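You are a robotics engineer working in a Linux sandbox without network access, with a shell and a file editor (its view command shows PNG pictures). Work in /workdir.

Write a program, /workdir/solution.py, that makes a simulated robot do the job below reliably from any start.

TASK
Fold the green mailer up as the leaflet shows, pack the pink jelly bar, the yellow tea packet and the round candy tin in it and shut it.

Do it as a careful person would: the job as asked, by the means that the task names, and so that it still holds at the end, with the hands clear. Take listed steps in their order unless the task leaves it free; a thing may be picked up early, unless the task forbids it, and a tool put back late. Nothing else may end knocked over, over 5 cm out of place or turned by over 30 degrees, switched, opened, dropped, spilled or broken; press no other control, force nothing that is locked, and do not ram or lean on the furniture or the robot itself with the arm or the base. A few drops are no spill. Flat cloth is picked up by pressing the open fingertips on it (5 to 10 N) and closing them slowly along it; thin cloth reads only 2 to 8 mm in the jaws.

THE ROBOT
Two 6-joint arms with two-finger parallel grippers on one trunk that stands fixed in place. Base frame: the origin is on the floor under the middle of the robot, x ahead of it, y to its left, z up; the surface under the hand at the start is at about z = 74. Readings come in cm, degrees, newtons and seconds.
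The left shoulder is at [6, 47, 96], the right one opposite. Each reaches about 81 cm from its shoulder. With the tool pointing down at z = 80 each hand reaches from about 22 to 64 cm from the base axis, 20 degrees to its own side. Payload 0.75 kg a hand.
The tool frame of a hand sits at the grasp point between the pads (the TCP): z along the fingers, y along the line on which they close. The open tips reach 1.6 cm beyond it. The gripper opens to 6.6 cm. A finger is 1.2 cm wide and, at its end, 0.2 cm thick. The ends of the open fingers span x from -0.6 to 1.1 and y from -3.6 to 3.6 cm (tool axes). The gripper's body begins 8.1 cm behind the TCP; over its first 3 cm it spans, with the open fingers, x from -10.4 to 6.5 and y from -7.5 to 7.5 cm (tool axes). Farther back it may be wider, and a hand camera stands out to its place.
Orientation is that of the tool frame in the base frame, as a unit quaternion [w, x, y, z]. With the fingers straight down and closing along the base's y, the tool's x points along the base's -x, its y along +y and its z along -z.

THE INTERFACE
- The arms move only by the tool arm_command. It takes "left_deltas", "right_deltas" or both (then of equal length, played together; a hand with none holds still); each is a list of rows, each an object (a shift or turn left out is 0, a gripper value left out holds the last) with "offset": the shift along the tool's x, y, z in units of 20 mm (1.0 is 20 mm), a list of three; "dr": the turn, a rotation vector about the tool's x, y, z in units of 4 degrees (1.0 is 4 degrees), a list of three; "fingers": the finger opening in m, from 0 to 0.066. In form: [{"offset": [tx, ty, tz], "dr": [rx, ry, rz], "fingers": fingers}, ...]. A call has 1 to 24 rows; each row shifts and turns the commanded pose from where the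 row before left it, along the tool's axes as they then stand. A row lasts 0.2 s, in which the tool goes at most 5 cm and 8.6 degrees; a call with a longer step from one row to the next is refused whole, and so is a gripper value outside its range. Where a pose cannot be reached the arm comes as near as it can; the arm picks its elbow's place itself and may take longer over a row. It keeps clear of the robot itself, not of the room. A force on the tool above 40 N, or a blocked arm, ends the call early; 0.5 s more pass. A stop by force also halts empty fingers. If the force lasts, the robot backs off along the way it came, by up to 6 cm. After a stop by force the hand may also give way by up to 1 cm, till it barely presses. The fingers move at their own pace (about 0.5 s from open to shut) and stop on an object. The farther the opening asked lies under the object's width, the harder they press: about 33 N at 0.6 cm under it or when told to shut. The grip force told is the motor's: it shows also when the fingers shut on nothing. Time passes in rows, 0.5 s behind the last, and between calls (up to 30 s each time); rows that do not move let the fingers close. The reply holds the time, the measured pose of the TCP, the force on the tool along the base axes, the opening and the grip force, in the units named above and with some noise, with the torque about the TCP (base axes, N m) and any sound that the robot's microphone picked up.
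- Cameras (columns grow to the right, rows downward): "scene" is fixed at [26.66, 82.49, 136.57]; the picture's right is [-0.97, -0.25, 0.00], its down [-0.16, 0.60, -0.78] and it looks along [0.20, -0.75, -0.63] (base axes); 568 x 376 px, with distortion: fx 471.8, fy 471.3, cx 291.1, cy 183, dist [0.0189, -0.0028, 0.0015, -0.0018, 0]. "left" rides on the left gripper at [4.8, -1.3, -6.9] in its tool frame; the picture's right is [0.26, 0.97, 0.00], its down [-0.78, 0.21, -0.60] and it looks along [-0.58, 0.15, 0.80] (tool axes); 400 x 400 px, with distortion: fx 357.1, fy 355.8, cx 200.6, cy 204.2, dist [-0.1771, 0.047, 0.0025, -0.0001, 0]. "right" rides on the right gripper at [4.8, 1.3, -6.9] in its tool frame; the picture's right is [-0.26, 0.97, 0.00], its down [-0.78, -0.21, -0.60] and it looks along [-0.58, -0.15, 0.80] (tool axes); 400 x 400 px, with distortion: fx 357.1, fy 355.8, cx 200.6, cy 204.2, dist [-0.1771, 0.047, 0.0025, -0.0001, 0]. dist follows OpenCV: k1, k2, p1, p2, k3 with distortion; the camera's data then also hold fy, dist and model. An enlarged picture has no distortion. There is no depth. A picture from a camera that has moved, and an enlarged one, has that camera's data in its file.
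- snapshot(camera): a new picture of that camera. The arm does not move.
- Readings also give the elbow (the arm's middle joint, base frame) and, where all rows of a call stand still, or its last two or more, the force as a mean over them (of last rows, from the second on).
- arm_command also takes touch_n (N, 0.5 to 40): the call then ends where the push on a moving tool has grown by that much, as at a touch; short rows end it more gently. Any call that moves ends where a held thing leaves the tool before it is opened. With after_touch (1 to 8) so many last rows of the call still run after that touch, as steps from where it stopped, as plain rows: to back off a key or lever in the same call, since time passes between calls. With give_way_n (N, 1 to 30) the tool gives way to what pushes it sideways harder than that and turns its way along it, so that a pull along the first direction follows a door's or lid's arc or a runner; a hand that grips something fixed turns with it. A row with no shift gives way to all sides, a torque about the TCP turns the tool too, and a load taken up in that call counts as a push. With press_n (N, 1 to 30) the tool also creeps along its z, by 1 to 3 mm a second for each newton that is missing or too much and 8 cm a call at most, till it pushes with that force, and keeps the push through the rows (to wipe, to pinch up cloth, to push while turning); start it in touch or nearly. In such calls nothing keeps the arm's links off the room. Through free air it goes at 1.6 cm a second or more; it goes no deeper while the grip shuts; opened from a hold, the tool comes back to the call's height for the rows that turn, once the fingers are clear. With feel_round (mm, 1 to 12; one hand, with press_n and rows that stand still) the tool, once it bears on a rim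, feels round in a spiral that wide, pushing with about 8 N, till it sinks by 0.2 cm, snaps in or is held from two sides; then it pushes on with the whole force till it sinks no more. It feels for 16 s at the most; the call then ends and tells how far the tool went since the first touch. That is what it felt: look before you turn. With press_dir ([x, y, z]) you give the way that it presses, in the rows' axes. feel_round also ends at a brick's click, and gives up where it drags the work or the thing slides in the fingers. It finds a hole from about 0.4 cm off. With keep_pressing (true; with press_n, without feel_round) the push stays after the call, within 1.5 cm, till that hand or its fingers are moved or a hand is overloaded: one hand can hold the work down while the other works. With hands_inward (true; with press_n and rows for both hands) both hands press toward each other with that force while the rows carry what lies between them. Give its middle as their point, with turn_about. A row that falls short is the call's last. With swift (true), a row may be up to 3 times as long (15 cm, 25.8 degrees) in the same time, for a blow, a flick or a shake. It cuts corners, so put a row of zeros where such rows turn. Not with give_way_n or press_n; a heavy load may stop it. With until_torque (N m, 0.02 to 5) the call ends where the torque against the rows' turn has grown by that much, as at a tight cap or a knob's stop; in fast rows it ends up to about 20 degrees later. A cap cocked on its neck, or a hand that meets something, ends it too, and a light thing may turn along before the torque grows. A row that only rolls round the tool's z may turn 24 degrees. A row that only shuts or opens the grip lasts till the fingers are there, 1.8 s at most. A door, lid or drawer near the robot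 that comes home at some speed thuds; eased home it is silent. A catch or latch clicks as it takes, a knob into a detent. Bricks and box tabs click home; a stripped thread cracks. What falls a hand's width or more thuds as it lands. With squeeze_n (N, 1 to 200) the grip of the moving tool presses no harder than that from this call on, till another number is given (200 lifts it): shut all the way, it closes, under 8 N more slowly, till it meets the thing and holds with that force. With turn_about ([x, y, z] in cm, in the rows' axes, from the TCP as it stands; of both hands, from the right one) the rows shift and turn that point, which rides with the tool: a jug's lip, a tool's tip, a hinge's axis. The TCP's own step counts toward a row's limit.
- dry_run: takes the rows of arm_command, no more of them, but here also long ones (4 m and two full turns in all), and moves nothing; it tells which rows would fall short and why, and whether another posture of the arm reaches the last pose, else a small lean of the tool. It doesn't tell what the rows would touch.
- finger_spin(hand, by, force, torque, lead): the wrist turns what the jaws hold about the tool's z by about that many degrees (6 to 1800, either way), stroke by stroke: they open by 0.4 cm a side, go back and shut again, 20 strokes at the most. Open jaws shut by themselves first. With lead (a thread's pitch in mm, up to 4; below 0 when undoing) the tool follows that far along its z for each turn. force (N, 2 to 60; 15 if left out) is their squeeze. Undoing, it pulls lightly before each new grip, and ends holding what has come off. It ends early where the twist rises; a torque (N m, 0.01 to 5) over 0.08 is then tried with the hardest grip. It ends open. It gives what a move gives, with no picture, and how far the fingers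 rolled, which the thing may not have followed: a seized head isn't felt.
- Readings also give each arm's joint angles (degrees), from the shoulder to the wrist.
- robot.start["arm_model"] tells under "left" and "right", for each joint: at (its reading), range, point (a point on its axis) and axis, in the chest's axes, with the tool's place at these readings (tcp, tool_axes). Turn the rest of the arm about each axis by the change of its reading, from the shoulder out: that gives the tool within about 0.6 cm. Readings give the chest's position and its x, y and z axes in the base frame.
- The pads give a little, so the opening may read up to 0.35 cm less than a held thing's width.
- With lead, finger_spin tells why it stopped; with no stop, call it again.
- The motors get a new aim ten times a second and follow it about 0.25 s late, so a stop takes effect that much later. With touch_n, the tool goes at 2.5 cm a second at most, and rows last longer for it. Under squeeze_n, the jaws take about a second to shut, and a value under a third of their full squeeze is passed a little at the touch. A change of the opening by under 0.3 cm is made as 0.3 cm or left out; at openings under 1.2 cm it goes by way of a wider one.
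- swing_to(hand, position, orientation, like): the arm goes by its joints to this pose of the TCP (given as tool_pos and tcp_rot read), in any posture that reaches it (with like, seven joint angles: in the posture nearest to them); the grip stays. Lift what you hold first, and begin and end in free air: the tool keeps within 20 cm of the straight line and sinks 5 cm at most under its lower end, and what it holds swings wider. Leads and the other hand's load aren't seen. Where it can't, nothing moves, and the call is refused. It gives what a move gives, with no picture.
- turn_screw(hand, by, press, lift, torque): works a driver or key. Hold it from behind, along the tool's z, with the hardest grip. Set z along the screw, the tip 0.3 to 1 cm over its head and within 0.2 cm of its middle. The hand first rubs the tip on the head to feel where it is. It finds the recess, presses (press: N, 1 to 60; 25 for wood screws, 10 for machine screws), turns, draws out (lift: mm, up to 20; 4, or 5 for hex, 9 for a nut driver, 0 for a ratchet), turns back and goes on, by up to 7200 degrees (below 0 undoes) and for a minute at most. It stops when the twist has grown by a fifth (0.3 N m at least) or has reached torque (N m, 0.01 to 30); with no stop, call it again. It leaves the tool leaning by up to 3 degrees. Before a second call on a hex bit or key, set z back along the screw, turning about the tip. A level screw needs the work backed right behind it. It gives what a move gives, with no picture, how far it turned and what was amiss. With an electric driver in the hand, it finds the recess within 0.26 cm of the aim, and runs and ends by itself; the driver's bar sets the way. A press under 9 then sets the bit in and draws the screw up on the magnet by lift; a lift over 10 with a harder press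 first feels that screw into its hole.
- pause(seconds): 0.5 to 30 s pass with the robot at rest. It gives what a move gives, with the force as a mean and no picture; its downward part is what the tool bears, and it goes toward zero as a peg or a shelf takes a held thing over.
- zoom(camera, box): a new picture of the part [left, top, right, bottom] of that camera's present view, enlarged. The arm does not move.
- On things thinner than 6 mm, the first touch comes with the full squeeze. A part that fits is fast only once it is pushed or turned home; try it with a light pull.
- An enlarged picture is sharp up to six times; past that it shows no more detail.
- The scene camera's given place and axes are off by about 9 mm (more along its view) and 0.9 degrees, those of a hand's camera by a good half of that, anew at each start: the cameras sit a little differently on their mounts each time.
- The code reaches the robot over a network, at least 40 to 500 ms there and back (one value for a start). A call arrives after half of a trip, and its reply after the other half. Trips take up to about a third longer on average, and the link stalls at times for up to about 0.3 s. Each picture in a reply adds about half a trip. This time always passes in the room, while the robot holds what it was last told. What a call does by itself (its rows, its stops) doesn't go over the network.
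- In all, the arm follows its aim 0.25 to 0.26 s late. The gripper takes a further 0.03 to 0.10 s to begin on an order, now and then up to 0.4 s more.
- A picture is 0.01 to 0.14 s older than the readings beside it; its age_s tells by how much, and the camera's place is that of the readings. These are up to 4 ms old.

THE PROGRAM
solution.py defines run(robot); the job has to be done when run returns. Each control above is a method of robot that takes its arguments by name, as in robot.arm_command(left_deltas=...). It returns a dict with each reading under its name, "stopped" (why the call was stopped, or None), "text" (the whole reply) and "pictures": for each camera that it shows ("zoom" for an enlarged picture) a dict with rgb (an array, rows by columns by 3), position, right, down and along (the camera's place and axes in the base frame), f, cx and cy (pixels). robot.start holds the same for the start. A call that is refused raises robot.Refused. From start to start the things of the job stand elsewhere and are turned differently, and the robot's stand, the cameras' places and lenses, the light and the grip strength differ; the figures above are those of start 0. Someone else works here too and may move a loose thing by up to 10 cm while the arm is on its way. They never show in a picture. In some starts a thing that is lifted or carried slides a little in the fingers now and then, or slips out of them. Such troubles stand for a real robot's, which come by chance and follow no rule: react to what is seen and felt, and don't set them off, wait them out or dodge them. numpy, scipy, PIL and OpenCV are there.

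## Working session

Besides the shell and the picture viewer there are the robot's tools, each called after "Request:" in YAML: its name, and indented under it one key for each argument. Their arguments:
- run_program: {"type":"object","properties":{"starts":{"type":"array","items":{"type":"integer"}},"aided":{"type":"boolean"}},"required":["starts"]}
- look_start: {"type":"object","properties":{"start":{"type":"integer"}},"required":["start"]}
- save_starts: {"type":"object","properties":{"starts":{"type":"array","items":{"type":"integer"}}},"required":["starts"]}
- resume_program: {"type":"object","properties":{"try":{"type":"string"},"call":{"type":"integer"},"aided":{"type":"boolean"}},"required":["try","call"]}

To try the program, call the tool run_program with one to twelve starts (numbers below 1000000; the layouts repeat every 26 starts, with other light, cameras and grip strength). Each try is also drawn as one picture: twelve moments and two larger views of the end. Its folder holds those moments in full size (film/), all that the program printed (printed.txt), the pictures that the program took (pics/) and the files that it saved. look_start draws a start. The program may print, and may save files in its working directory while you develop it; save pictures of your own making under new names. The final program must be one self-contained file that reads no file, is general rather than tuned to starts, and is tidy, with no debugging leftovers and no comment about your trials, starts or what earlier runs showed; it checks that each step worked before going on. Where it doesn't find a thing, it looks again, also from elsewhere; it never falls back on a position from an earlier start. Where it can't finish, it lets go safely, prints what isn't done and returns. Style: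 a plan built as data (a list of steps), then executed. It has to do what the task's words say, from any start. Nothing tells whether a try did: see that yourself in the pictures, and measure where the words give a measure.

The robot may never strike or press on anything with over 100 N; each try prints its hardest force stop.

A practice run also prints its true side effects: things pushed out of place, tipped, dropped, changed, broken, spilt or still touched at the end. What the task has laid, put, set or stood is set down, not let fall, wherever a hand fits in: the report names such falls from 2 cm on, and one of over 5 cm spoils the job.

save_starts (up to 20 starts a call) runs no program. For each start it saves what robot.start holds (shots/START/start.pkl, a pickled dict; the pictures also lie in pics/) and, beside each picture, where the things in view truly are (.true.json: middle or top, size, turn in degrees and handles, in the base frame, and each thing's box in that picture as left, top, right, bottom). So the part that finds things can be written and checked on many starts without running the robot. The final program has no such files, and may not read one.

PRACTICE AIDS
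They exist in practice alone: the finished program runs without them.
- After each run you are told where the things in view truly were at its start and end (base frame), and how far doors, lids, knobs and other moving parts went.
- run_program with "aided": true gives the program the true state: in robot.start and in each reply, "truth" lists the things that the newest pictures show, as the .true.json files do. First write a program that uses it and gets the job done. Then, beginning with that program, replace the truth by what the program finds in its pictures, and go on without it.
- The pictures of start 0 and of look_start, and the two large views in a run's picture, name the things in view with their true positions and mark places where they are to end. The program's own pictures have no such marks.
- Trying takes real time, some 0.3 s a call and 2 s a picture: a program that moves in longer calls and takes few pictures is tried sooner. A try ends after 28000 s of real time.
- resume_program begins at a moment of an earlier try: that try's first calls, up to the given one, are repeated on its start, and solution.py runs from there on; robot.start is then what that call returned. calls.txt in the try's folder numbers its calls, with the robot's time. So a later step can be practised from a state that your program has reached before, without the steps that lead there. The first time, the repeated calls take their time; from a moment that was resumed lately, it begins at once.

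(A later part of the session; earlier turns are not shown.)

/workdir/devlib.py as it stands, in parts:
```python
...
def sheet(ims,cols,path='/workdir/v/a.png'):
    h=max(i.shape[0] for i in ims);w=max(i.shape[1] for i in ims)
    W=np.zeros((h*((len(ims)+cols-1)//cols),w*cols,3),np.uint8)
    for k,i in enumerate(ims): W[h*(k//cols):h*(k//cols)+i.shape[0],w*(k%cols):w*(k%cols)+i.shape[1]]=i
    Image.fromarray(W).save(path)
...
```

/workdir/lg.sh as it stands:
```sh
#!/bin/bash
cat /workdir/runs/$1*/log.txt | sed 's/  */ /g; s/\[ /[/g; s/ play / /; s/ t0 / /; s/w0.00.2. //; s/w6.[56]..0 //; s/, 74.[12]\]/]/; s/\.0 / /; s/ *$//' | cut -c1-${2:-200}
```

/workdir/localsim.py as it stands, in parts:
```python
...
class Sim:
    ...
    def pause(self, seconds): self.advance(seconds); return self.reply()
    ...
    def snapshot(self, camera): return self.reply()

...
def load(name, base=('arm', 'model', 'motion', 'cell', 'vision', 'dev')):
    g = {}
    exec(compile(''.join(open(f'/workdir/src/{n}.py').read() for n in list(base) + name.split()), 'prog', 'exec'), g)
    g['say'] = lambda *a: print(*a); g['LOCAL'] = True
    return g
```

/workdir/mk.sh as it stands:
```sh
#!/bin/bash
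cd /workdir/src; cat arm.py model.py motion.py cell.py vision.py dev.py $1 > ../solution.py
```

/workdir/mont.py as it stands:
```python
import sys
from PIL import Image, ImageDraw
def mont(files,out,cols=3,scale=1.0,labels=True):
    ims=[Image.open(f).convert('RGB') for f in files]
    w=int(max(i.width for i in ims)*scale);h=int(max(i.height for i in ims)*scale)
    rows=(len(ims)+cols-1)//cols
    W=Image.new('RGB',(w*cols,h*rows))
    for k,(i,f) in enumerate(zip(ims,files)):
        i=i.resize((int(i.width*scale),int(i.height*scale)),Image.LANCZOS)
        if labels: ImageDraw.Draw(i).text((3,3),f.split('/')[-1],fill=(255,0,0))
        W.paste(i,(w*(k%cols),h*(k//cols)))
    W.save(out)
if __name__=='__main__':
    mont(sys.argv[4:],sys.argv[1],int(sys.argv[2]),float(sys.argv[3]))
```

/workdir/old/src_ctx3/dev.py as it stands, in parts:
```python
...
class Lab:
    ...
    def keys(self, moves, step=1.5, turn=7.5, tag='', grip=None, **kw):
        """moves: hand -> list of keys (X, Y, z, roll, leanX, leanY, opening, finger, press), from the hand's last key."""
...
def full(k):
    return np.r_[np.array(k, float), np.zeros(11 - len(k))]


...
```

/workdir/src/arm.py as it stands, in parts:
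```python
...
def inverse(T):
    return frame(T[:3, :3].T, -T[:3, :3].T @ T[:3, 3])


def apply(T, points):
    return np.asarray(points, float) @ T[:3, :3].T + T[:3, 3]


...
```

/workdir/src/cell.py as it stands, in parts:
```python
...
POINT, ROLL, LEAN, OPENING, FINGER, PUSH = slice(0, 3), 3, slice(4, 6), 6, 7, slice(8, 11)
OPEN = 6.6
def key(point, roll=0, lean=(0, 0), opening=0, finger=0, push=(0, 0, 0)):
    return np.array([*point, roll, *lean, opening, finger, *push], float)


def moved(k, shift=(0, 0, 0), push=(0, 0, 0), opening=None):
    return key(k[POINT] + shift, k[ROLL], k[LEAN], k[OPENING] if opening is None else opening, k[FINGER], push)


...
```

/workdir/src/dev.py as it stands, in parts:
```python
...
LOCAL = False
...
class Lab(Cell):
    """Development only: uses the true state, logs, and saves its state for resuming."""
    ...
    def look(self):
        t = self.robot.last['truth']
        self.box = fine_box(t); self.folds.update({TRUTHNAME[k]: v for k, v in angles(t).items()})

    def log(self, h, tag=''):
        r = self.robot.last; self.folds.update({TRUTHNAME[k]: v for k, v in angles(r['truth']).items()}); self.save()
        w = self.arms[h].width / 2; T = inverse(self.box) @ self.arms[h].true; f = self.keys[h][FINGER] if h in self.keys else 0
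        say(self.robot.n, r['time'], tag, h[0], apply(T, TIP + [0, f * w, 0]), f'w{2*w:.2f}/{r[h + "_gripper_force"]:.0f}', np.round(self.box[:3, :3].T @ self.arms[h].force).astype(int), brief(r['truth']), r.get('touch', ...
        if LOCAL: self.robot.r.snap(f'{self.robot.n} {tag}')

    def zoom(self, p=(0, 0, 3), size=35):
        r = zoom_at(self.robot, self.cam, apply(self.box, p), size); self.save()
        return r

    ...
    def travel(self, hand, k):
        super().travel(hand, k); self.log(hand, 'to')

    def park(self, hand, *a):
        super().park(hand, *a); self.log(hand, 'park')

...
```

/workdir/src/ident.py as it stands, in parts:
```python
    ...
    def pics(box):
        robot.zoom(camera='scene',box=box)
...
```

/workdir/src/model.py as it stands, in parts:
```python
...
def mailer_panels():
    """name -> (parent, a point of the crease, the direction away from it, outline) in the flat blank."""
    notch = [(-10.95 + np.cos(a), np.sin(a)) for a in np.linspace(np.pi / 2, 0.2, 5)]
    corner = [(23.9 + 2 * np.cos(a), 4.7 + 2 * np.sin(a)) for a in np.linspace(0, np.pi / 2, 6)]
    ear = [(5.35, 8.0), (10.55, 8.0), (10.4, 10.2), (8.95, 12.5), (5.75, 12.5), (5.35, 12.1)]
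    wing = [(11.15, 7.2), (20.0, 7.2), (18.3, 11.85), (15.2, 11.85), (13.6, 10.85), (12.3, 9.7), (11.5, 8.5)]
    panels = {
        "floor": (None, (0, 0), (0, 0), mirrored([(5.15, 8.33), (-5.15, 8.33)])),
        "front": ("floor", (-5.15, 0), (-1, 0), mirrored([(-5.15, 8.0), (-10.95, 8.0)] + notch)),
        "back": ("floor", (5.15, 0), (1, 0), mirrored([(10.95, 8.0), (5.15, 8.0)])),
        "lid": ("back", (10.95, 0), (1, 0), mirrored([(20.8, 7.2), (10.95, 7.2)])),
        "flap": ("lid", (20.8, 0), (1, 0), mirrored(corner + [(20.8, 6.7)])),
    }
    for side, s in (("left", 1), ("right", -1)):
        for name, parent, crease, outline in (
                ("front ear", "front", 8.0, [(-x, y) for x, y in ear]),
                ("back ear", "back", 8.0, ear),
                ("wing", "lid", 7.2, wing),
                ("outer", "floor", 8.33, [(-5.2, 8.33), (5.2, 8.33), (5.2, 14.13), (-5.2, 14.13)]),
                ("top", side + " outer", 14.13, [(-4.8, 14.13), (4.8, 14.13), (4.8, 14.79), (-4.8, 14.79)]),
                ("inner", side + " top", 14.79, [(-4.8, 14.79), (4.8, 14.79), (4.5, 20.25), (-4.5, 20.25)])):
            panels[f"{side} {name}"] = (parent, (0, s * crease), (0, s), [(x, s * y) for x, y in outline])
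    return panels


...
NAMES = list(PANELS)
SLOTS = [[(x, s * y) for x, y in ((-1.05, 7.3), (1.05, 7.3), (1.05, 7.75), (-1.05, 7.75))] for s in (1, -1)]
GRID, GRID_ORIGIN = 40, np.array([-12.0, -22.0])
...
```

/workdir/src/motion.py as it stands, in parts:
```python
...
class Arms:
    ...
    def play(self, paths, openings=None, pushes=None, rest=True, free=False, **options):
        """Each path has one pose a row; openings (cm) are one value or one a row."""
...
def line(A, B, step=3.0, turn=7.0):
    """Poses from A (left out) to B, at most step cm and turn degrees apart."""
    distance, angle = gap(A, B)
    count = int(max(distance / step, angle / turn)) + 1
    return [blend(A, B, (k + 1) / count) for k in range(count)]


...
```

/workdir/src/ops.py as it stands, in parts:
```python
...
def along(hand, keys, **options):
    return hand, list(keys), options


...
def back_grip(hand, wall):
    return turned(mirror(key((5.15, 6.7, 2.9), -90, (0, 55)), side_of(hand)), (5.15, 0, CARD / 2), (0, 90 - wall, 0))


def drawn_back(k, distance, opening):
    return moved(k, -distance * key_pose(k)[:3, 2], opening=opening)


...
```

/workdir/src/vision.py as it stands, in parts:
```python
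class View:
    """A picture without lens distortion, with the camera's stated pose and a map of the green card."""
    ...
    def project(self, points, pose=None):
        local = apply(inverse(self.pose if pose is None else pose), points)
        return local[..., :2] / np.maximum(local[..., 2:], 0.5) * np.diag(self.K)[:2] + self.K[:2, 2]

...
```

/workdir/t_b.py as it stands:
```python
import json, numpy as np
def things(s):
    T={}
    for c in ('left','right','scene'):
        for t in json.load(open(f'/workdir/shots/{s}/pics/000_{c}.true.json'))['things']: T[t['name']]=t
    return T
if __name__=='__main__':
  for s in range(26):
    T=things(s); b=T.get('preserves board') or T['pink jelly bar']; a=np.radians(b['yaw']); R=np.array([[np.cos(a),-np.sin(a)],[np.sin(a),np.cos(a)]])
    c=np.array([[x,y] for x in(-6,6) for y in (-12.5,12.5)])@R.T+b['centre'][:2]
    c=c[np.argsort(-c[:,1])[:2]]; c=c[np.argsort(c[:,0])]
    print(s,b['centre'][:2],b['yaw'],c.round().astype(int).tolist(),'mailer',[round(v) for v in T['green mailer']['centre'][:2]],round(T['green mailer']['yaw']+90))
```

Request:
resume_program:
  try: "043_start6"
  call: 116
  aided: true

```text
start 6: the program ran to its end; ended at 318 s after 16 calls; force stops 0; side effects: none; picture: runs/044_start6/film.png
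truly, at the start (base frame, cm): green mailer middle [32.1, 3.1, 74.1], turned -98.0 degrees; pink jelly bar middle [38.9, -23.8, 75.8], turned -78.0 degrees; green mailer inside top [32.5, 3.0, 74.3], turned -98.0 degrees; yellow tea packet middle [46.3, -22.3, 75.8], turned -78.0 degrees; round candy tin middle [30.6, -25.5, 75.8], turned -78.0 degrees; preserves board middle [38.3, -24.0, 74.4], turned -78.0 degrees; green mailer back wall middle [40.1, 2.0, 74.1], turned to -0.0 degrees (shut 90.0, open 0.0); green mailer left back ear middle [41.3, 12.1, 74.1], turned to 0.0 degrees (shut 90.0, open 0.0); green mailer front wall middle [24.2, 4.2, 74.1], turned to -0.0 degrees (shut 90.0, open 0.0); green mailer left outer wall middle [33.6, 14.2, 74.1], turned to -0.0 degrees (shut 90.0, open 0.0); green mailer right inner wall middle [29.7, -14.4, 74.1], turned to -0.0 degrees (shut 90.0, open 0.0); green mailer right back ear middle [38.5, -8.1, 74.1], turned to 0.0 degrees (shut 90.0, open 0.0); green mailer right outer wall middle [30.6, -8.1, 74.1], turned to -0.0 degrees (shut 90.0, open 0.0); green mailer lid middle [47.9, 0.9, 74.1], turned to -0.0 degrees (shut 90.0, open 0.0); green mailer left wall top middle [34.1, 17.4, 74.1], turned to -0.0 degrees (shut 90.0, open 0.0); green mailer left front ear middle [25.7, 14.3, 74.1], turned to -0.0 degrees (shut 90.0, open 0.0)
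truly, at the end (base frame, cm): green mailer middle [41.8, 9.1, 74.1], turned -101.0 degrees; pink jelly bar middle [38.9, -23.8, 75.8], turned -78.0 degrees; green mailer inside top [42.2, 9.0, 74.3], turned -101.0 degrees; yellow tea packet middle [46.3, -22.3, 75.8], turned -78.0 degrees; round candy tin middle [30.6, -25.5, 75.8], turned -78.0 degrees; preserves board middle [38.3, -24.0, 74.4], turned -78.0 degrees; green mailer right inner wall middle [38.3, -8.2, 74.2], turned to 0.7 degrees (shut 90.0, open 0.0); green mailer right wall top middle [39.0, -5.1, 74.2], turned to -0.7 degrees (shut 90.0, open 0.0); green mailer right lid wing middle [48.8, -1.8, 84.3], turned to 0.5 degrees (shut 90.0, open 0.0); green mailer right front ear middle [33.7, 0.4, 76.8], turned to -20.0 degrees (shut 90.0, open 0.0); green mailer right outer wall middle [39.6, -1.9, 74.2], turned to 0.3 degrees (shut 90.0, open 0.0); green mailer right back ear middle [45.8, -2.1, 76.7], turned to 0.1 degrees (shut 90.0, open 0.0); green mailer left wall top middle [44.2, 20.8, 79.0], turned to 47.6 degrees (shut 90.0, open 0.0); green mailer left inner wall middle [43.6, 18.2, 80.2], turned to 63.2 degrees (shut 90.0, open 0.0); green mailer left front ear middle [40.3, 17.9, 77.1], turned to 81.1 degrees (shut 90.0, open 0.0); green mailer left outer wall middle [43.8, 19.1, 76.4], turned to 50.8 degrees (shut 90.0, open 0.0)
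truly, parts that move: green mailer back wall turns from 90 (shut) to 0 (open) degrees: -0 at the start, -0 to 87.3 on the way, 68.9 at the end; green mailer left back ear turns from 90 (shut) to 0 (open) degrees: 0 at the start, -0.9 to 151 on the way, 76.7 at the end; green mailer front wall turns from 90 (shut) to 0 (open) degrees: -0 at the start, -0 to 91.9 on the way, 83.6 at the end; green mailer left outer wall turns from 90 (shut) to 0 (open) degrees: -0 at the start, -0 to 90.4 on the way, 50.8 at the end; green mailer right inner wall turns from 90 (shut) to 0 (open) degrees: -0 at the start, -0 to 0.8 on the way, 0.7 at the end; green mailer right back ear turns from 90 (shut) to 0 (open) degrees: 0 at the start, -0.9 to 1.2 on the way, 0.1 at the end; green mailer right outer wall turns from 90 (shut) to 0 (open) degrees: -0 at the start, -0 to 2 on the way, 0.3 at the end; green mailer lid turns from 90 (shut) to 0 (open) degrees: -0 at the start, -0 to 2.2 on the way, 0.4 at the end
```

```bash
cd /workdir; tail -5 runs/044*/printed.txt; ./lg.sh 044 220 | tail -22 | sed 's/llw=10 //; s/riw=1//; s/rwt=-1//'; grep -n -i 'click\|left the\|sound' runs/044*/text.txt; ls runs/044*/film
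```

```text
117 289 l [-0.68 6.5 3.03] w2.02/6 [-16 9 5] [42.2, 8.7] -101.0 bw=86 fw=84 lbe=90 lfe=93 liw=73 low=90 lwt=89
118 290.6 l [-0.61 7.24 3.23] w1.26/8 [10 -5 -5] [42.2, 8.7, 74.3] -101 t1 bw=87 fw=84 lbe=90 lfe=90 liw=105 low=90 lwt=70
119 291.9 l [-0.63 7.5 3.24] w0.94/34 [9 -7 -6] [42.2, 8.7, 74.3] -101 t1 bw=87 fw=84 lbe=90 lfe=90 liw=111 low=90 lwt=69
120 293 l [-0.64 7.53 3.18] w0.92/33 [-4 0 11] [42.2, 8.7] -101.0 t1 bw=87 fw=84 lbe=90 lfe=90 liw=110 low=90 lwt=70
121 294.1 l [-0.66 7.54 3.12] w0.92/33 [1 -2 19] [42.2, 8.7] -101 bw=87 fw=84 lbe=90 lfe=90 liw=110 low=90 lwt=70
122 295.3 l [-0.65 7.53 3.1 ] w0.92/33 [4 -3 29] [42.2, 8.6] -101 bw=87 fw=84 lbe=90 lfe=90 liw=110 low=90 lwt=70
123 296.4 l [-0.62 7.5 3.09] w0.92/33 [-1 -1 34] [42.2, 8.6] -101 t1 bw=87 fw=84 lbe=90 lfe=90 liw=109 low=90 lwt=71
124 297.4 l [-0.59 7.49 3.08] w0.92/33 [-5 1 38] [42.3, 8.6] -101 t1 bw=87 fw=84 lbe=90 lfe=90 liw=108 low=90 lwt=72
125 298.8 l [-0.64 6.04 2.29] w3.61/0 [2 -2 -8] [42.1, 9.0] -102 t1 bw=86 fw=84 lbe=89 lfe=89 liw=91 low=88 lwt=66
126 300.1 l [-0.76 6.14 7.58] w3.59/0 [-1 1 -8] [42.0, 9.0, 74.3] -101 t1 bw=85 fw=81 lbe=82 lfe=81 liw=63 low=51 lwt=48
128 307.8 park l [-26.64 42.2 20.18] [7 4 -2] [42.0, 9.1, 74.3] -101 t2 bw=84 fw=84 lbe=82 liw=63 rfe=-20
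129 310.3 r [5.68 -13.2 6.97] w4.47/0 [9 11 -10] [41.8, 9.1] -101 bw=69 fw=84 lbe=77 rfe=-20
130 316 park r [-6.91 -40.59 24.25] [6 7 2] [41.8, 9.1] -101.0 bw=70 fw=84 lfe=81 liw=63 low=51 lwt=48 rfe=-20
132 318 l [-26.68 42.18 20.21] [5 2 -2] [41.8, 9.1] -101.0 bw=70 fw=84 lfe=81 liw=63 lwt=48 rfe=-20
00_193s.png
01_205s.png
02_216s.png
03_216s.png
04_229s.png
05_241s.png
06_255s.png
07_272s.png
08_286s.png
09_286s.png
10_304s.png
11_318s.png
```

```bash
cd /workdir
cat > src/x_19.py <<'E'
def run(robot):
    c = Lab(robot, 6); c.look()
    out = []
    for hand, y, h in (('left', 7.6, 3), ('left', 20.2, 3), ('left', 14.4, 3), ('left', 3.0, 3)):
        k = key((0.5, y - 1.3, h), 0, (0, 0), OPEN)
        c.travel(hand, k)
        p = c.robot.snapshot(camera=hand)['pictures'][hand]
        v = View(p); u = v.project(apply(c.box, (0, y if y > 4 else 7.6, 0.3)))
        u = np.clip(u, 90, 310)
        z = c.robot.zoom(camera=hand, box=[int(u[0] - 90), int(u[1] - 90), int(u[0] + 90), int(u[1] + 90)])['pictures']['zoom']
        out.append((p, z, c.box, c.arms[hand].true, c.arms[hand].pose))
    pickle.dump(out, open('pics.pkl', 'wb'))
E
./mk.sh "ops.py x_19.py"
```

```text
(no output)
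```

Request:
run_program:
  starts: [6]
  aided: true

```text
start 6: the program ran to its end; ended at 16 s after 15 calls; force stops 0; side effects: none; picture: runs/045_start6/film.png
truly, at the start (base frame, cm): green mailer middle [32.1, 3.1, 74.1], turned -98.0 degrees; pink jelly bar middle [38.9, -23.8, 75.8], turned -78.0 degrees; green mailer inside top [32.5, 3.0, 74.3], turned -98.0 degrees; yellow tea packet middle [46.3, -22.3, 75.8], turned -78.0 degrees; round candy tin middle [30.6, -25.5, 75.8], turned -78.0 degrees; preserves board middle [38.3, -24.0, 74.4], turned -78.0 degrees; green mailer back wall middle [40.1, 2.0, 74.1], turned to -0.0 degrees (shut 90.0, open 0.0); green mailer left back ear middle [41.3, 12.1, 74.1], turned to 0.0 degrees (shut 90.0, open 0.0); green mailer front wall middle [24.2, 4.2, 74.1], turned to -0.0 degrees (shut 90.0, open 0.0); green mailer left outer wall middle [33.6, 14.2, 74.1], turned to -0.0 degrees (shut 90.0, open 0.0); green mailer right inner wall middle [29.7, -14.4, 74.1], turned to -0.0 degrees (shut 90.0, open 0.0); green mailer right back ear middle [38.5, -8.1, 74.1], turned to 0.0 degrees (shut 90.0, open 0.0); green mailer right outer wall middle [30.6, -8.1, 74.1], turned to -0.0 degrees (shut 90.0, open 0.0); green mailer lid middle [47.9, 0.9, 74.1], turned to -0.0 degrees (shut 90.0, open 0.0); green mailer left wall top middle [34.1, 17.4, 74.1], turned to -0.0 degrees (shut 90.0, open 0.0); green mailer left front ear middle [25.7, 14.3, 74.1], turned to -0.0 degrees (shut 90.0, open 0.0)
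truly, at the end (base frame, cm): green mailer middle [32.1, 3.1, 74.1], turned -98.0 degrees; pink jelly bar middle [38.9, -23.8, 75.8], turned -78.0 degrees; green mailer inside top [32.5, 3.0, 74.3], turned -98.0 degrees; yellow tea packet middle [46.3, -22.3, 75.8], turned -78.0 degrees; round candy tin middle [30.6, -25.5, 75.8], turned -78.0 degrees; green mailer back wall middle [40.1, 2.0, 74.1], turned to -0.0 degrees (shut 90.0, open 0.0); green mailer front wall middle [24.2, 4.2, 74.1], turned to -0.0 degrees (shut 90.0, open 0.0); green mailer left outer wall middle [33.6, 14.2, 74.1], turned to -0.0 degrees (shut 90.0, open 0.0); green mailer left back ear middle [41.3, 12.1, 74.1], turned to 0.0 degrees (shut 90.0, open 0.0); green mailer left front ear middle [25.7, 14.3, 74.1], turned to -0.0 degrees (shut 90.0, open 0.0); green mailer left wall top middle [34.1, 17.4, 74.1], turned to -0.0 degrees (shut 90.0, open 0.0); green mailer right outer wall middle [30.6, -8.1, 74.1], turned to -0.0 degrees (shut 90.0, open 0.0); green mailer right back ear middle [38.5, -8.1, 74.1], turned to 0.0 degrees (shut 90.0, open 0.0); green mailer right front ear middle [22.9, -6.0, 74.1], turned to -0.0 degrees (shut 90.0, open 0.0); green mailer lid middle [47.9, 0.9, 74.1], turned to -0.0 degrees (shut 90.0, open 0.0); green mailer left inner wall middle [34.5, 20.5, 74.1], turned to -0.0 degrees (shut 90.0, open 0.0)
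truly, parts that move: green mailer back wall turns from 90 (shut) to 0 (open) degrees: -0 at the start, -0 to -0 on the way, -0 at the end; green mailer left back ear turns from 90 (shut) to 0 (open) degrees: 0 at the start, 0 to 0 on the way, 0 at the end; green mailer front wall turns from 90 (shut) to 0 (open) degrees: -0 at the start, -0 to -0 on the way, -0 at the end; green mailer left outer wall turns from 90 (shut) to 0 (open) degrees: -0 at the start, -0 to -0 on the way, -0 at the end; green mailer right inner wall turns from 90 (shut) to 0 (open) degrees: -0 at the start, -0 to -0 on the way, -0 at the end; green mailer right back ear turns from 90 (shut) to 0 (open) degrees: 0 at the start, 0 to 0 on the way, 0 at the end; green mailer right outer wall turns from 90 (shut) to 0 (open) degrees: -0 at the start, -0 to -0 on the way, -0 at the end; green mailer lid turns from 90 (shut) to 0 (open) degrees: -0 at the start, -0 to -0 on the way, -0 at the end
```

```bash
cd /workdir && ls runs/045*/pics && python mont.py v/a.png 2 1 $(ls runs/045*/pics/*zoom.png)
```

```text
000_left.json
000_left.png
000_right.json
000_right.png
000_scene.json
000_scene.png
006_left.json
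006_left.png
007_zoom.json
007_zoom.png
009_left.json
009_left.png
010_zoom.json
010_zoom.png
013_left.json
013_left.png
014_zoom.json
014_zoom.png
016_left.json
016_left.png
017_zoom.json
017_zoom.png
```

View /workdir/v/a.png

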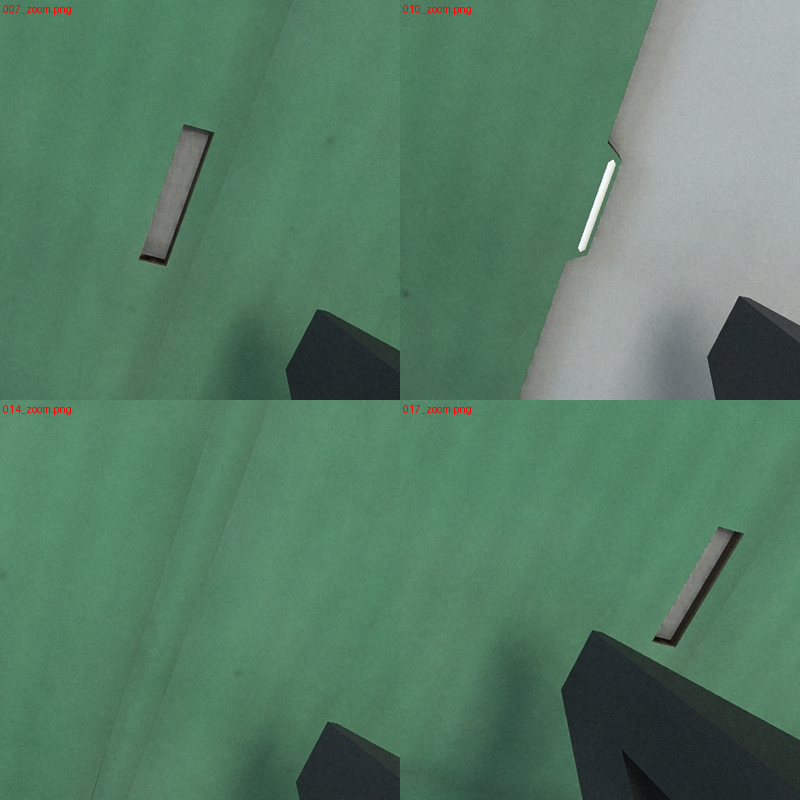

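```bash
cd /workdir && cat > t_slot.py <<'E'
from devlib import *
D=pickle.load(open('runs/045_start6/pics.pkl','rb'))
ims=[]
for (p,z,B,true,pose),y0 in zip(D[:3],(7.6,20.2,14.4)):
    v=View(z); v.pose=true@inverse(pose)@v.stated
    s=130; g=np.stack(np.meshgrid(np.arange(-1.5,1.5,1/s),np.arange(-2,2,1/s)),-1)
    P=np.dstack([g[...,1],g[...,0]+y0,np.full(g.shape[:2],0.3)])
    px=v.project(apply(B,P.reshape(-1,3))).reshape(*g.shape).astype(np.float32)
    im=cv2.remap(v.rgb,px[...,0],px[...,1],cv2.INTER_CUBIC)
    im=np.clip((im.astype(float)-20)*1.4,0,255).astype(np.uint8)
    for k in range(0,31):
        x=int(k*s/10); cv2.line(im,(x,0),(x,20 if k%5==0 else 8),(255,0,0),1)
    for k in range(0,41):
        x=int(k*s/10); cv2.line(im,(0,x),(20 if k%5==0 else 8,x),(255,0,0),1)
    ims.append(im); print(apply(inverse(B),v.pose[:3,3]))
    gg=im[200:330,:,1].astype(float).mean(0)
    print(np.round(gg[::4]).astype(int))
sheet(ims,3)
E
python t_slot.py
```

```text
[-3.81  4.96 11.42]
[136 135 136 146 147 148 152 153 155 155 155 156 156 156 156 157 157 156 156 156 155 155 153 153 152 153 152 152 153 154 153 156 155 156 154 137 131 133 138 142 145 145
 141 143 142 142 138 127 127  15  37 139 138 139 137 136 135 136 136 134 134 132 132 131 135 140 140 141 141 142 142 143 144 145 145 146 146 147 147 147 147 148 149 150
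 150 151 153 154 155 156 157 157 157 157 156 157 158 157]
[-4.21 17.71 11.54]
[125 125 124 131 132 132 135 135 136 137 138 136 138 139 138 140 140 140 140 140 141 140 140 139 140 138 138 137 137 136 135 136 137 136 137 136 137 139 138 139 141 141
 141 143 144 143 143 142 142 141 142 142 255 255 255 255 125 133 162 160 168 172 176 179 180 182 182 185 186 188 192 194 196 196 199 201 201 204 206 207 209 209 209 208
 208 209 209 210 210 211 210 210 209 210 208 210 209 209]
[-3.84 11.87 11.74]
[149 150 150 159 159 157 160 160 160 157 155 156 155 156 157 155 156 155 154 153 154 153 151 150 148 148 147 145 144 142 140 138 144 146 146 147 148 151 152 154 155 158
 158 158 155 154 152 150 148 147 144 144 143 143 142 149 148 148 149 151 152 152 151 152 152 154 153 155 156 157 157 156 158 158 160 160 162 163 163 164 164 164 164 163
 164 164 163 163 162 161 162 162 161 162 160 159 159 158]
```

View /workdir/v/a.png

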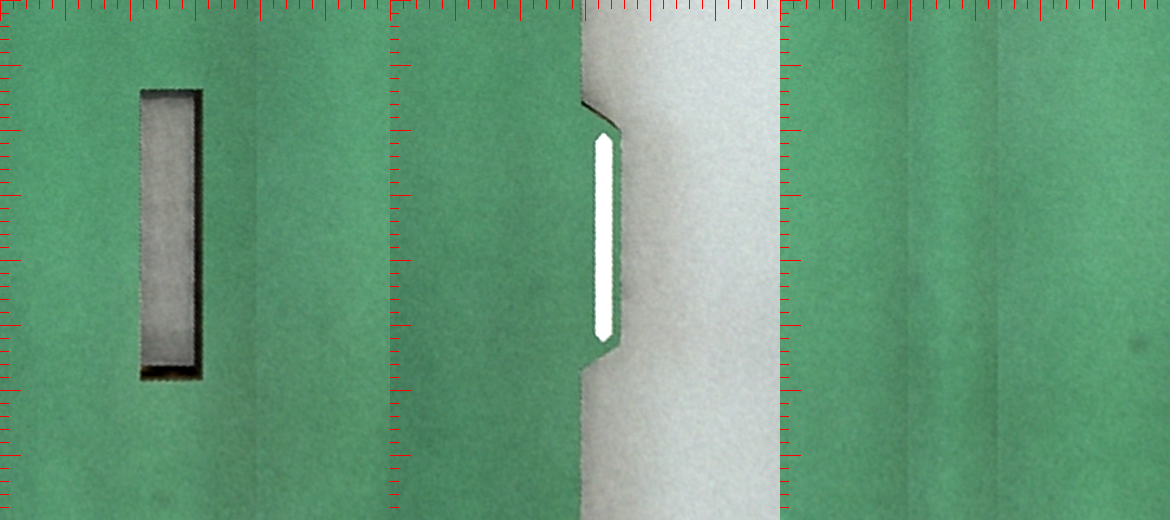

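```bash
cd /workdir
sed -i 's/(4.5, 20.25), (-4.5, 20.25)/(4.5, 20.44), (-4.5, 20.44)/; s/((-1.05, 7.3), (1.05, 7.3), (1.05, 7.75), (-1.05, 7.75))/((-1.1, 7.44), (1.1, 7.44), (1.1, 7.92), (-1.1, 7.92))/' src/model.py
cat > src/x_18.py <<'E'
def run(robot):
    c = Lab(robot, 6, ('044_start6', 118)); c.look()
    hand = 'left'
    Y = 7.88
    def at(z, opening, lean=0, f=0):
        return key((-0.6, Y, z), -172, (-4, lean), opening, 0, (0, 0, -f))
    k = c.keys[hand]; c.keys[hand] = key(k[POINT] + (0, k[OPENING] / 2, 0), k[ROLL], k[LEAN], k[OPENING], 0)
    def go(*keys, **kw):
        c.play([along(hand, keys, step=0.5, **kw)])
        return 'click' in c.arms.text
    done = (go(at(2.9, 1.2, 0, 6), at(2.2, 0.8, 0, 8)) or go(at(1.6, 0.8, 0, 8)) or go(at(1.0, 0.8, 0, 10))
            or go(at(1.4, 1.2), at(4.8, 1.2, 0)) or go(at(4.8, 0.3, 7), at(4.8, 0.3, 7), at(4.8, 0.3, 7))
            or go(at(4.8, 0.3, 0, 3), at(4.8, 0.3, 0, 3)) or go(at(4.8, 0.3, -7, 3), at(4.8, 0.3, -7, 3)) or go(at(4.8, 0.3, -14, 3), at(4.8, 0.3, -14, 3))
            or go(at(4.8, 0.3, -20, 3), at(4.8, 0.3, -20, 3)))
    go(moved(c.keys[hand], opening=1.3)); go(moved(c.keys[hand], opening=1.7)); go(moved(c.keys[hand], opening=3))
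    go(at(8, 3.5))
    c.park('left')
    B = back_grip('right', 85)
    c.play([along('right', [moved(B, opening=4.5), drawn_back(B, 8, 4.5)])]); c.park('right')
    if not LOCAL: c.zoom(size=25); r = c.robot.pause(seconds=1); c.log('left')
E
./mk.sh "ops.py x_18.py"
```

```text
(no output)
```

Request:
resume_program:
  try: "044_start6"
  call: 118
  aided: true

```text
start 6: the program ran to its end; ended at 320 s after 14 calls; force stops 0; side effects: none; picture: runs/046_start6/film.png
truly, at the start (base frame, cm): green mailer middle [32.1, 3.1, 74.1], turned -98.0 degrees; pink jelly bar middle [38.9, -23.8, 75.8], turned -78.0 degrees; green mailer inside top [32.5, 3.0, 74.3], turned -98.0 degrees; yellow tea packet middle [46.3, -22.3, 75.8], turned -78.0 degrees; round candy tin middle [30.6, -25.5, 75.8], turned -78.0 degrees; preserves board middle [38.3, -24.0, 74.4], turned -78.0 degrees; green mailer back wall middle [40.1, 2.0, 74.1], turned to -0.0 degrees (shut 90.0, open 0.0); green mailer left back ear middle [41.3, 12.1, 74.1], turned to 0.0 degrees (shut 90.0, open 0.0); green mailer front wall middle [24.2, 4.2, 74.1], turned to -0.0 degrees (shut 90.0, open 0.0); green mailer left outer wall middle [33.6, 14.2, 74.1], turned to -0.0 degrees (shut 90.0, open 0.0); green mailer right inner wall middle [29.7, -14.4, 74.1], turned to -0.0 degrees (shut 90.0, open 0.0); green mailer right back ear middle [38.5, -8.1, 74.1], turned to 0.0 degrees (shut 90.0, open 0.0); green mailer right outer wall middle [30.6, -8.1, 74.1], turned to -0.0 degrees (shut 90.0, open 0.0); green mailer lid middle [47.9, 0.9, 74.1], turned to -0.0 degrees (shut 90.0, open 0.0); green mailer left wall top middle [34.1, 17.4, 74.1], turned to -0.0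 degrees (shut 90.0, open 0.0); green mailer left front ear middle [25.7, 14.3, 74.1], turned to -0.0 degrees (shut 90.0, open 0.0)
truly, at the end (base frame, cm): green mailer middle [42.4, 8.7, 74.1], turned -102.0 degrees; pink jelly bar middle [38.9, -23.8, 75.8], turned -78.0 degrees; green mailer inside top [42.8, 8.6, 74.3], turned -102.0 degrees; yellow tea packet middle [46.3, -22.3, 75.8], turned -78.0 degrees; round candy tin middle [30.6, -25.5, 75.8], turned -78.0 degrees; preserves board middle [38.3, -24.0, 74.4], turned -78.0 degrees; green mailer right inner wall middle [38.9, -8.6, 74.2], turned to 0.7 degrees (shut 90.0, open 0.0); green mailer right lid wing middle [45.7, -1.5, 85.0], turned to 0.2 degrees (shut 90.0, open 0.0); green mailer right wall top middle [39.5, -5.5, 74.2], turned to -0.7 degrees (shut 90.0, open 0.0); green mailer right front ear middle [34.5, 0.0, 76.9], turned to -20.0 degrees (shut 90.0, open 0.0); green mailer right outer wall middle [40.1, -2.3, 74.2], turned to 0.3 degrees (shut 90.0, open 0.0); green mailer right back ear middle [45.4, -2.4, 76.9], turned to -0.0 degrees (shut 90.0, open 0.0); green mailer tuck flap middle [47.6, 7.6, 92.5], turned to 0.0 degrees (shut 90.0, open 0.0); green mailer left front ear middle [41.1, 17.2, 77.0], turned to 89.4 degrees (shut 90.0, open 0.0); green mailer left wall top middle [44.0, 16.6, 80.0], turned to 79.8 degrees (shut 90.0, open 0.0); green mailer left lid wing middle [49.0, 16.8, 85.0], turned to 10.3 degrees (shut 90.0, open 0.0)
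truly, parts that move: green mailer back wall turns from 90 (shut) to 0 (open) degrees: -0 at the start, -0 to 89.2 on the way, 89.2 at the end; green mailer left back ear turns from 90 (shut) to 0 (open) degrees: 0 at the start, 0 to 90 on the way, 89.4 at the end; green mailer front wall turns from 90 (shut) to 0 (open) degrees: -0 at the start, -0 to 88.6 on the way, 88.6 at the end; green mailer left outer wall turns from 90 (shut) to 0 (open) degrees: -0 at the start, -0 to 90.4 on the way, 89.6 at the end; green mailer right inner wall turns from 90 (shut) to 0 (open) degrees: -0 at the start, -0 to 0.7 on the way, 0.7 at the end; green mailer right back ear turns from 90 (shut) to 0 (open) degrees: 0 at the start, 0 to 0.8 on the way, -0 at the end; green mailer right outer wall turns from 90 (shut) to 0 (open) degrees: -0 at the start, -0 to 0.4 on the way, 0.3 at the end; green mailer lid turns from 90 (shut) to 0 (open) degrees: -0 at the start, -0 to 0.6 on the way, 0.6 at the end
```

```bash
cd /workdir; tail -5 runs/046*/printed.txt; ./lg.sh 046 220 | tail -22 | sed 's/llw=10 //; s/riw=1//; s/rwt=-1//'; grep -n -i 'click\|left the\|sound' runs/046*/text.txt; python mont.py v/a.png 1 1.3 $(ls runs/046*/pics/*zoom.png | tail -1)
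```

```text
119 291.8 l [-0.76 8.09 2.98] w0.99/24 [10 -4 2] [42.3, 8.7] -101 bw=87 fw=84 lbe=90 lfe=90 liw=110 low=90 lwt=70
120 292.9 l [-0.55 7.88 2.86] w0.99/16 [-5 2 21] [42.5, 8.5] -101 bw=87 fw=84 lbe=90 lfe=90 liw=107 low=90 lwt=73
121 294 l [-0.41 7.83 2.53] w1.03/18 [-4 4 24] [42.5, 8.5] -101.0 bw=87 fw=84 lbe=90 lfe=90 liw=100 low=90 lwt=80 CLICK
122 295.2 l [-0.36 7.83 1.57] w1.34/2 [-4 4 -8] [42.6, 8.5, 74.4] -101 t2 bw=89 fw=88 lbe=89 lfe=89 liw=99 low=90 lwt=80
123 296.1 l [-0.33 7.69 1.67] w1.78/1 [1 0 -7] [42.5, 8.6, 74.4] -102 t2 bw=89 fw=88 lbe=89 lfe=89 liw=99 low=90 lwt=80
124 297.2 l [-0.22 7.67 1.75] w2.98/0 [0 0 -6] [42.5, 8.6, 74.4] -102 t2 bw=89 fw=88 lbe=89 lfe=89 liw=99 low=90 lwt=80
125 301.4 l [-0.5 7.6 8.8] w3.57/0 [0 0 -9] [42.5, 8.7, 74.4] -102 t2 bw=89 fw=89 lbe=89 lfe=89 liw=99 low=90 lwt=80
127 309.1 park l [-26.68 38.57 20.32] [4 2 0] [42.4, 8.7, 74.3] -102 t2 bw=89 fw=89 lbe=89 liw=99 low=90 lwt=80
128 311.6 r [5.78 -13.53 5.97] w4.51/0 [8 10 -9] [42.4, 8.7] -102 bw=89 fw=89 lbe=89 liw=99 lwt=80
130 318.2 park r [-6.72 -40.69 24.22] [8 7 2] [42.4, 8.7] -102 bw=89 fw=88 lfe=89 low=90 lwt=80
132 320.2 l [-26.74 38.55 20.27] [5 2 1] [42.4, 8.7] -102 bw=88 fw=89 lfe=89 low=90 lwt=80 rfe=-20
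1:--- 119 arm_command {'left_deltas': 4} stopped in row 2 (left hand): the held thing left the tool; the commanded pose is now the measured one 
22:stopped in row 2 (left hand): the held thing left the tool; the commanded pose is now the measured one
65:heard: click
```

View /workdir/v/a.png

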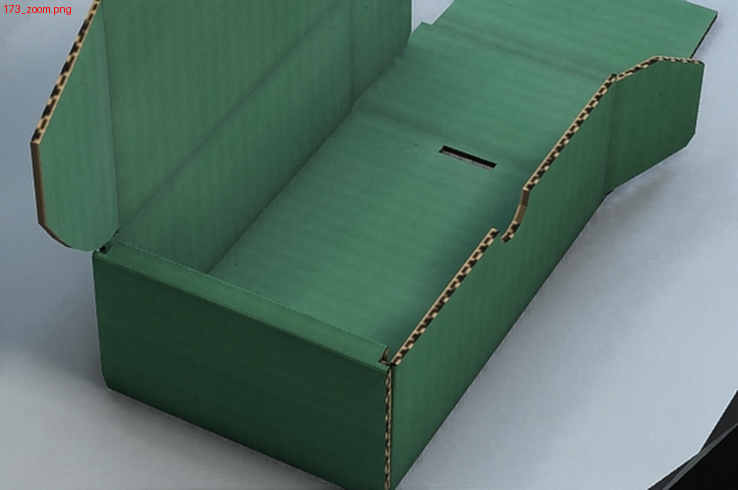

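```bash
cd /workdir; cat t_l2.py loc.py l.sh t_l1.py; wc -l localsim.py
```

```text
from loc import *
from t_b import things
S=Sim(6,pose=(38,19,5),folds={'front':(79,146),'back':(75,140)}); g=load('ops'); globals().update(g)
c=Lab(S,6)
for lay in (6,17):
  b=things(lay)['preserves board']; c.board=frame(rz(np.radians(b['yaw'])),(*b['centre'][:2],74))
  c.folds={'front':80,'back':40}
  print('crease',end=' '); c.best(holding('right', HOLD_STRIP, 16, crease_back(38)),(-45,45),(0,30))
  for hand in HANDS:
    o=other(hand); c.folds={'front':80,'back':75}
    G=front_grip(o,5.5,46,83)
    c.folds.update({k+' ear':90 for k in ('left front','left back','right front','right back')}); c.folds.update({'left outer':26,'right outer':26})
    print(lay,hand,'strip',end=' '); c.best(pinch(o,G)+roll_strip(hand),(-45,45),(0,30))
from localsim import *
import sys, traceback
def go(S, prog, base=None, **draw):
    t=time.time(); g=load(prog) if base is None else load(prog, base)
    try: g['run'](S)
    except Exception: print(traceback.format_exc()[-500:]); S.snap('crash')
    print('real',round(time.time()-t),'sim',round(S.d.time))
    return g
#!/bin/bash
python $1 2>&1 | sed 's/  */ /g; s/\[ /[/g; s/R.f.|floor:[0-9]*//g; s/, 74.1.\]/]/; s/ t0 / /; s/w0.00.2. //; s/w6.6..0 //; s/\[0 0 0\] //' | cut -c1-${2:-230}
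from loc import *
S=Sim(6,pose=(38.2,20.8,24),folds={'front':(92,166),'left front ear':(-33,0),'right front ear':(-33,0)})
for n in ('left front ear','right front ear'): S.rest[NAMES.index(n)-1]=-33
go(S,'ops x_16')
269 localsim.py
```

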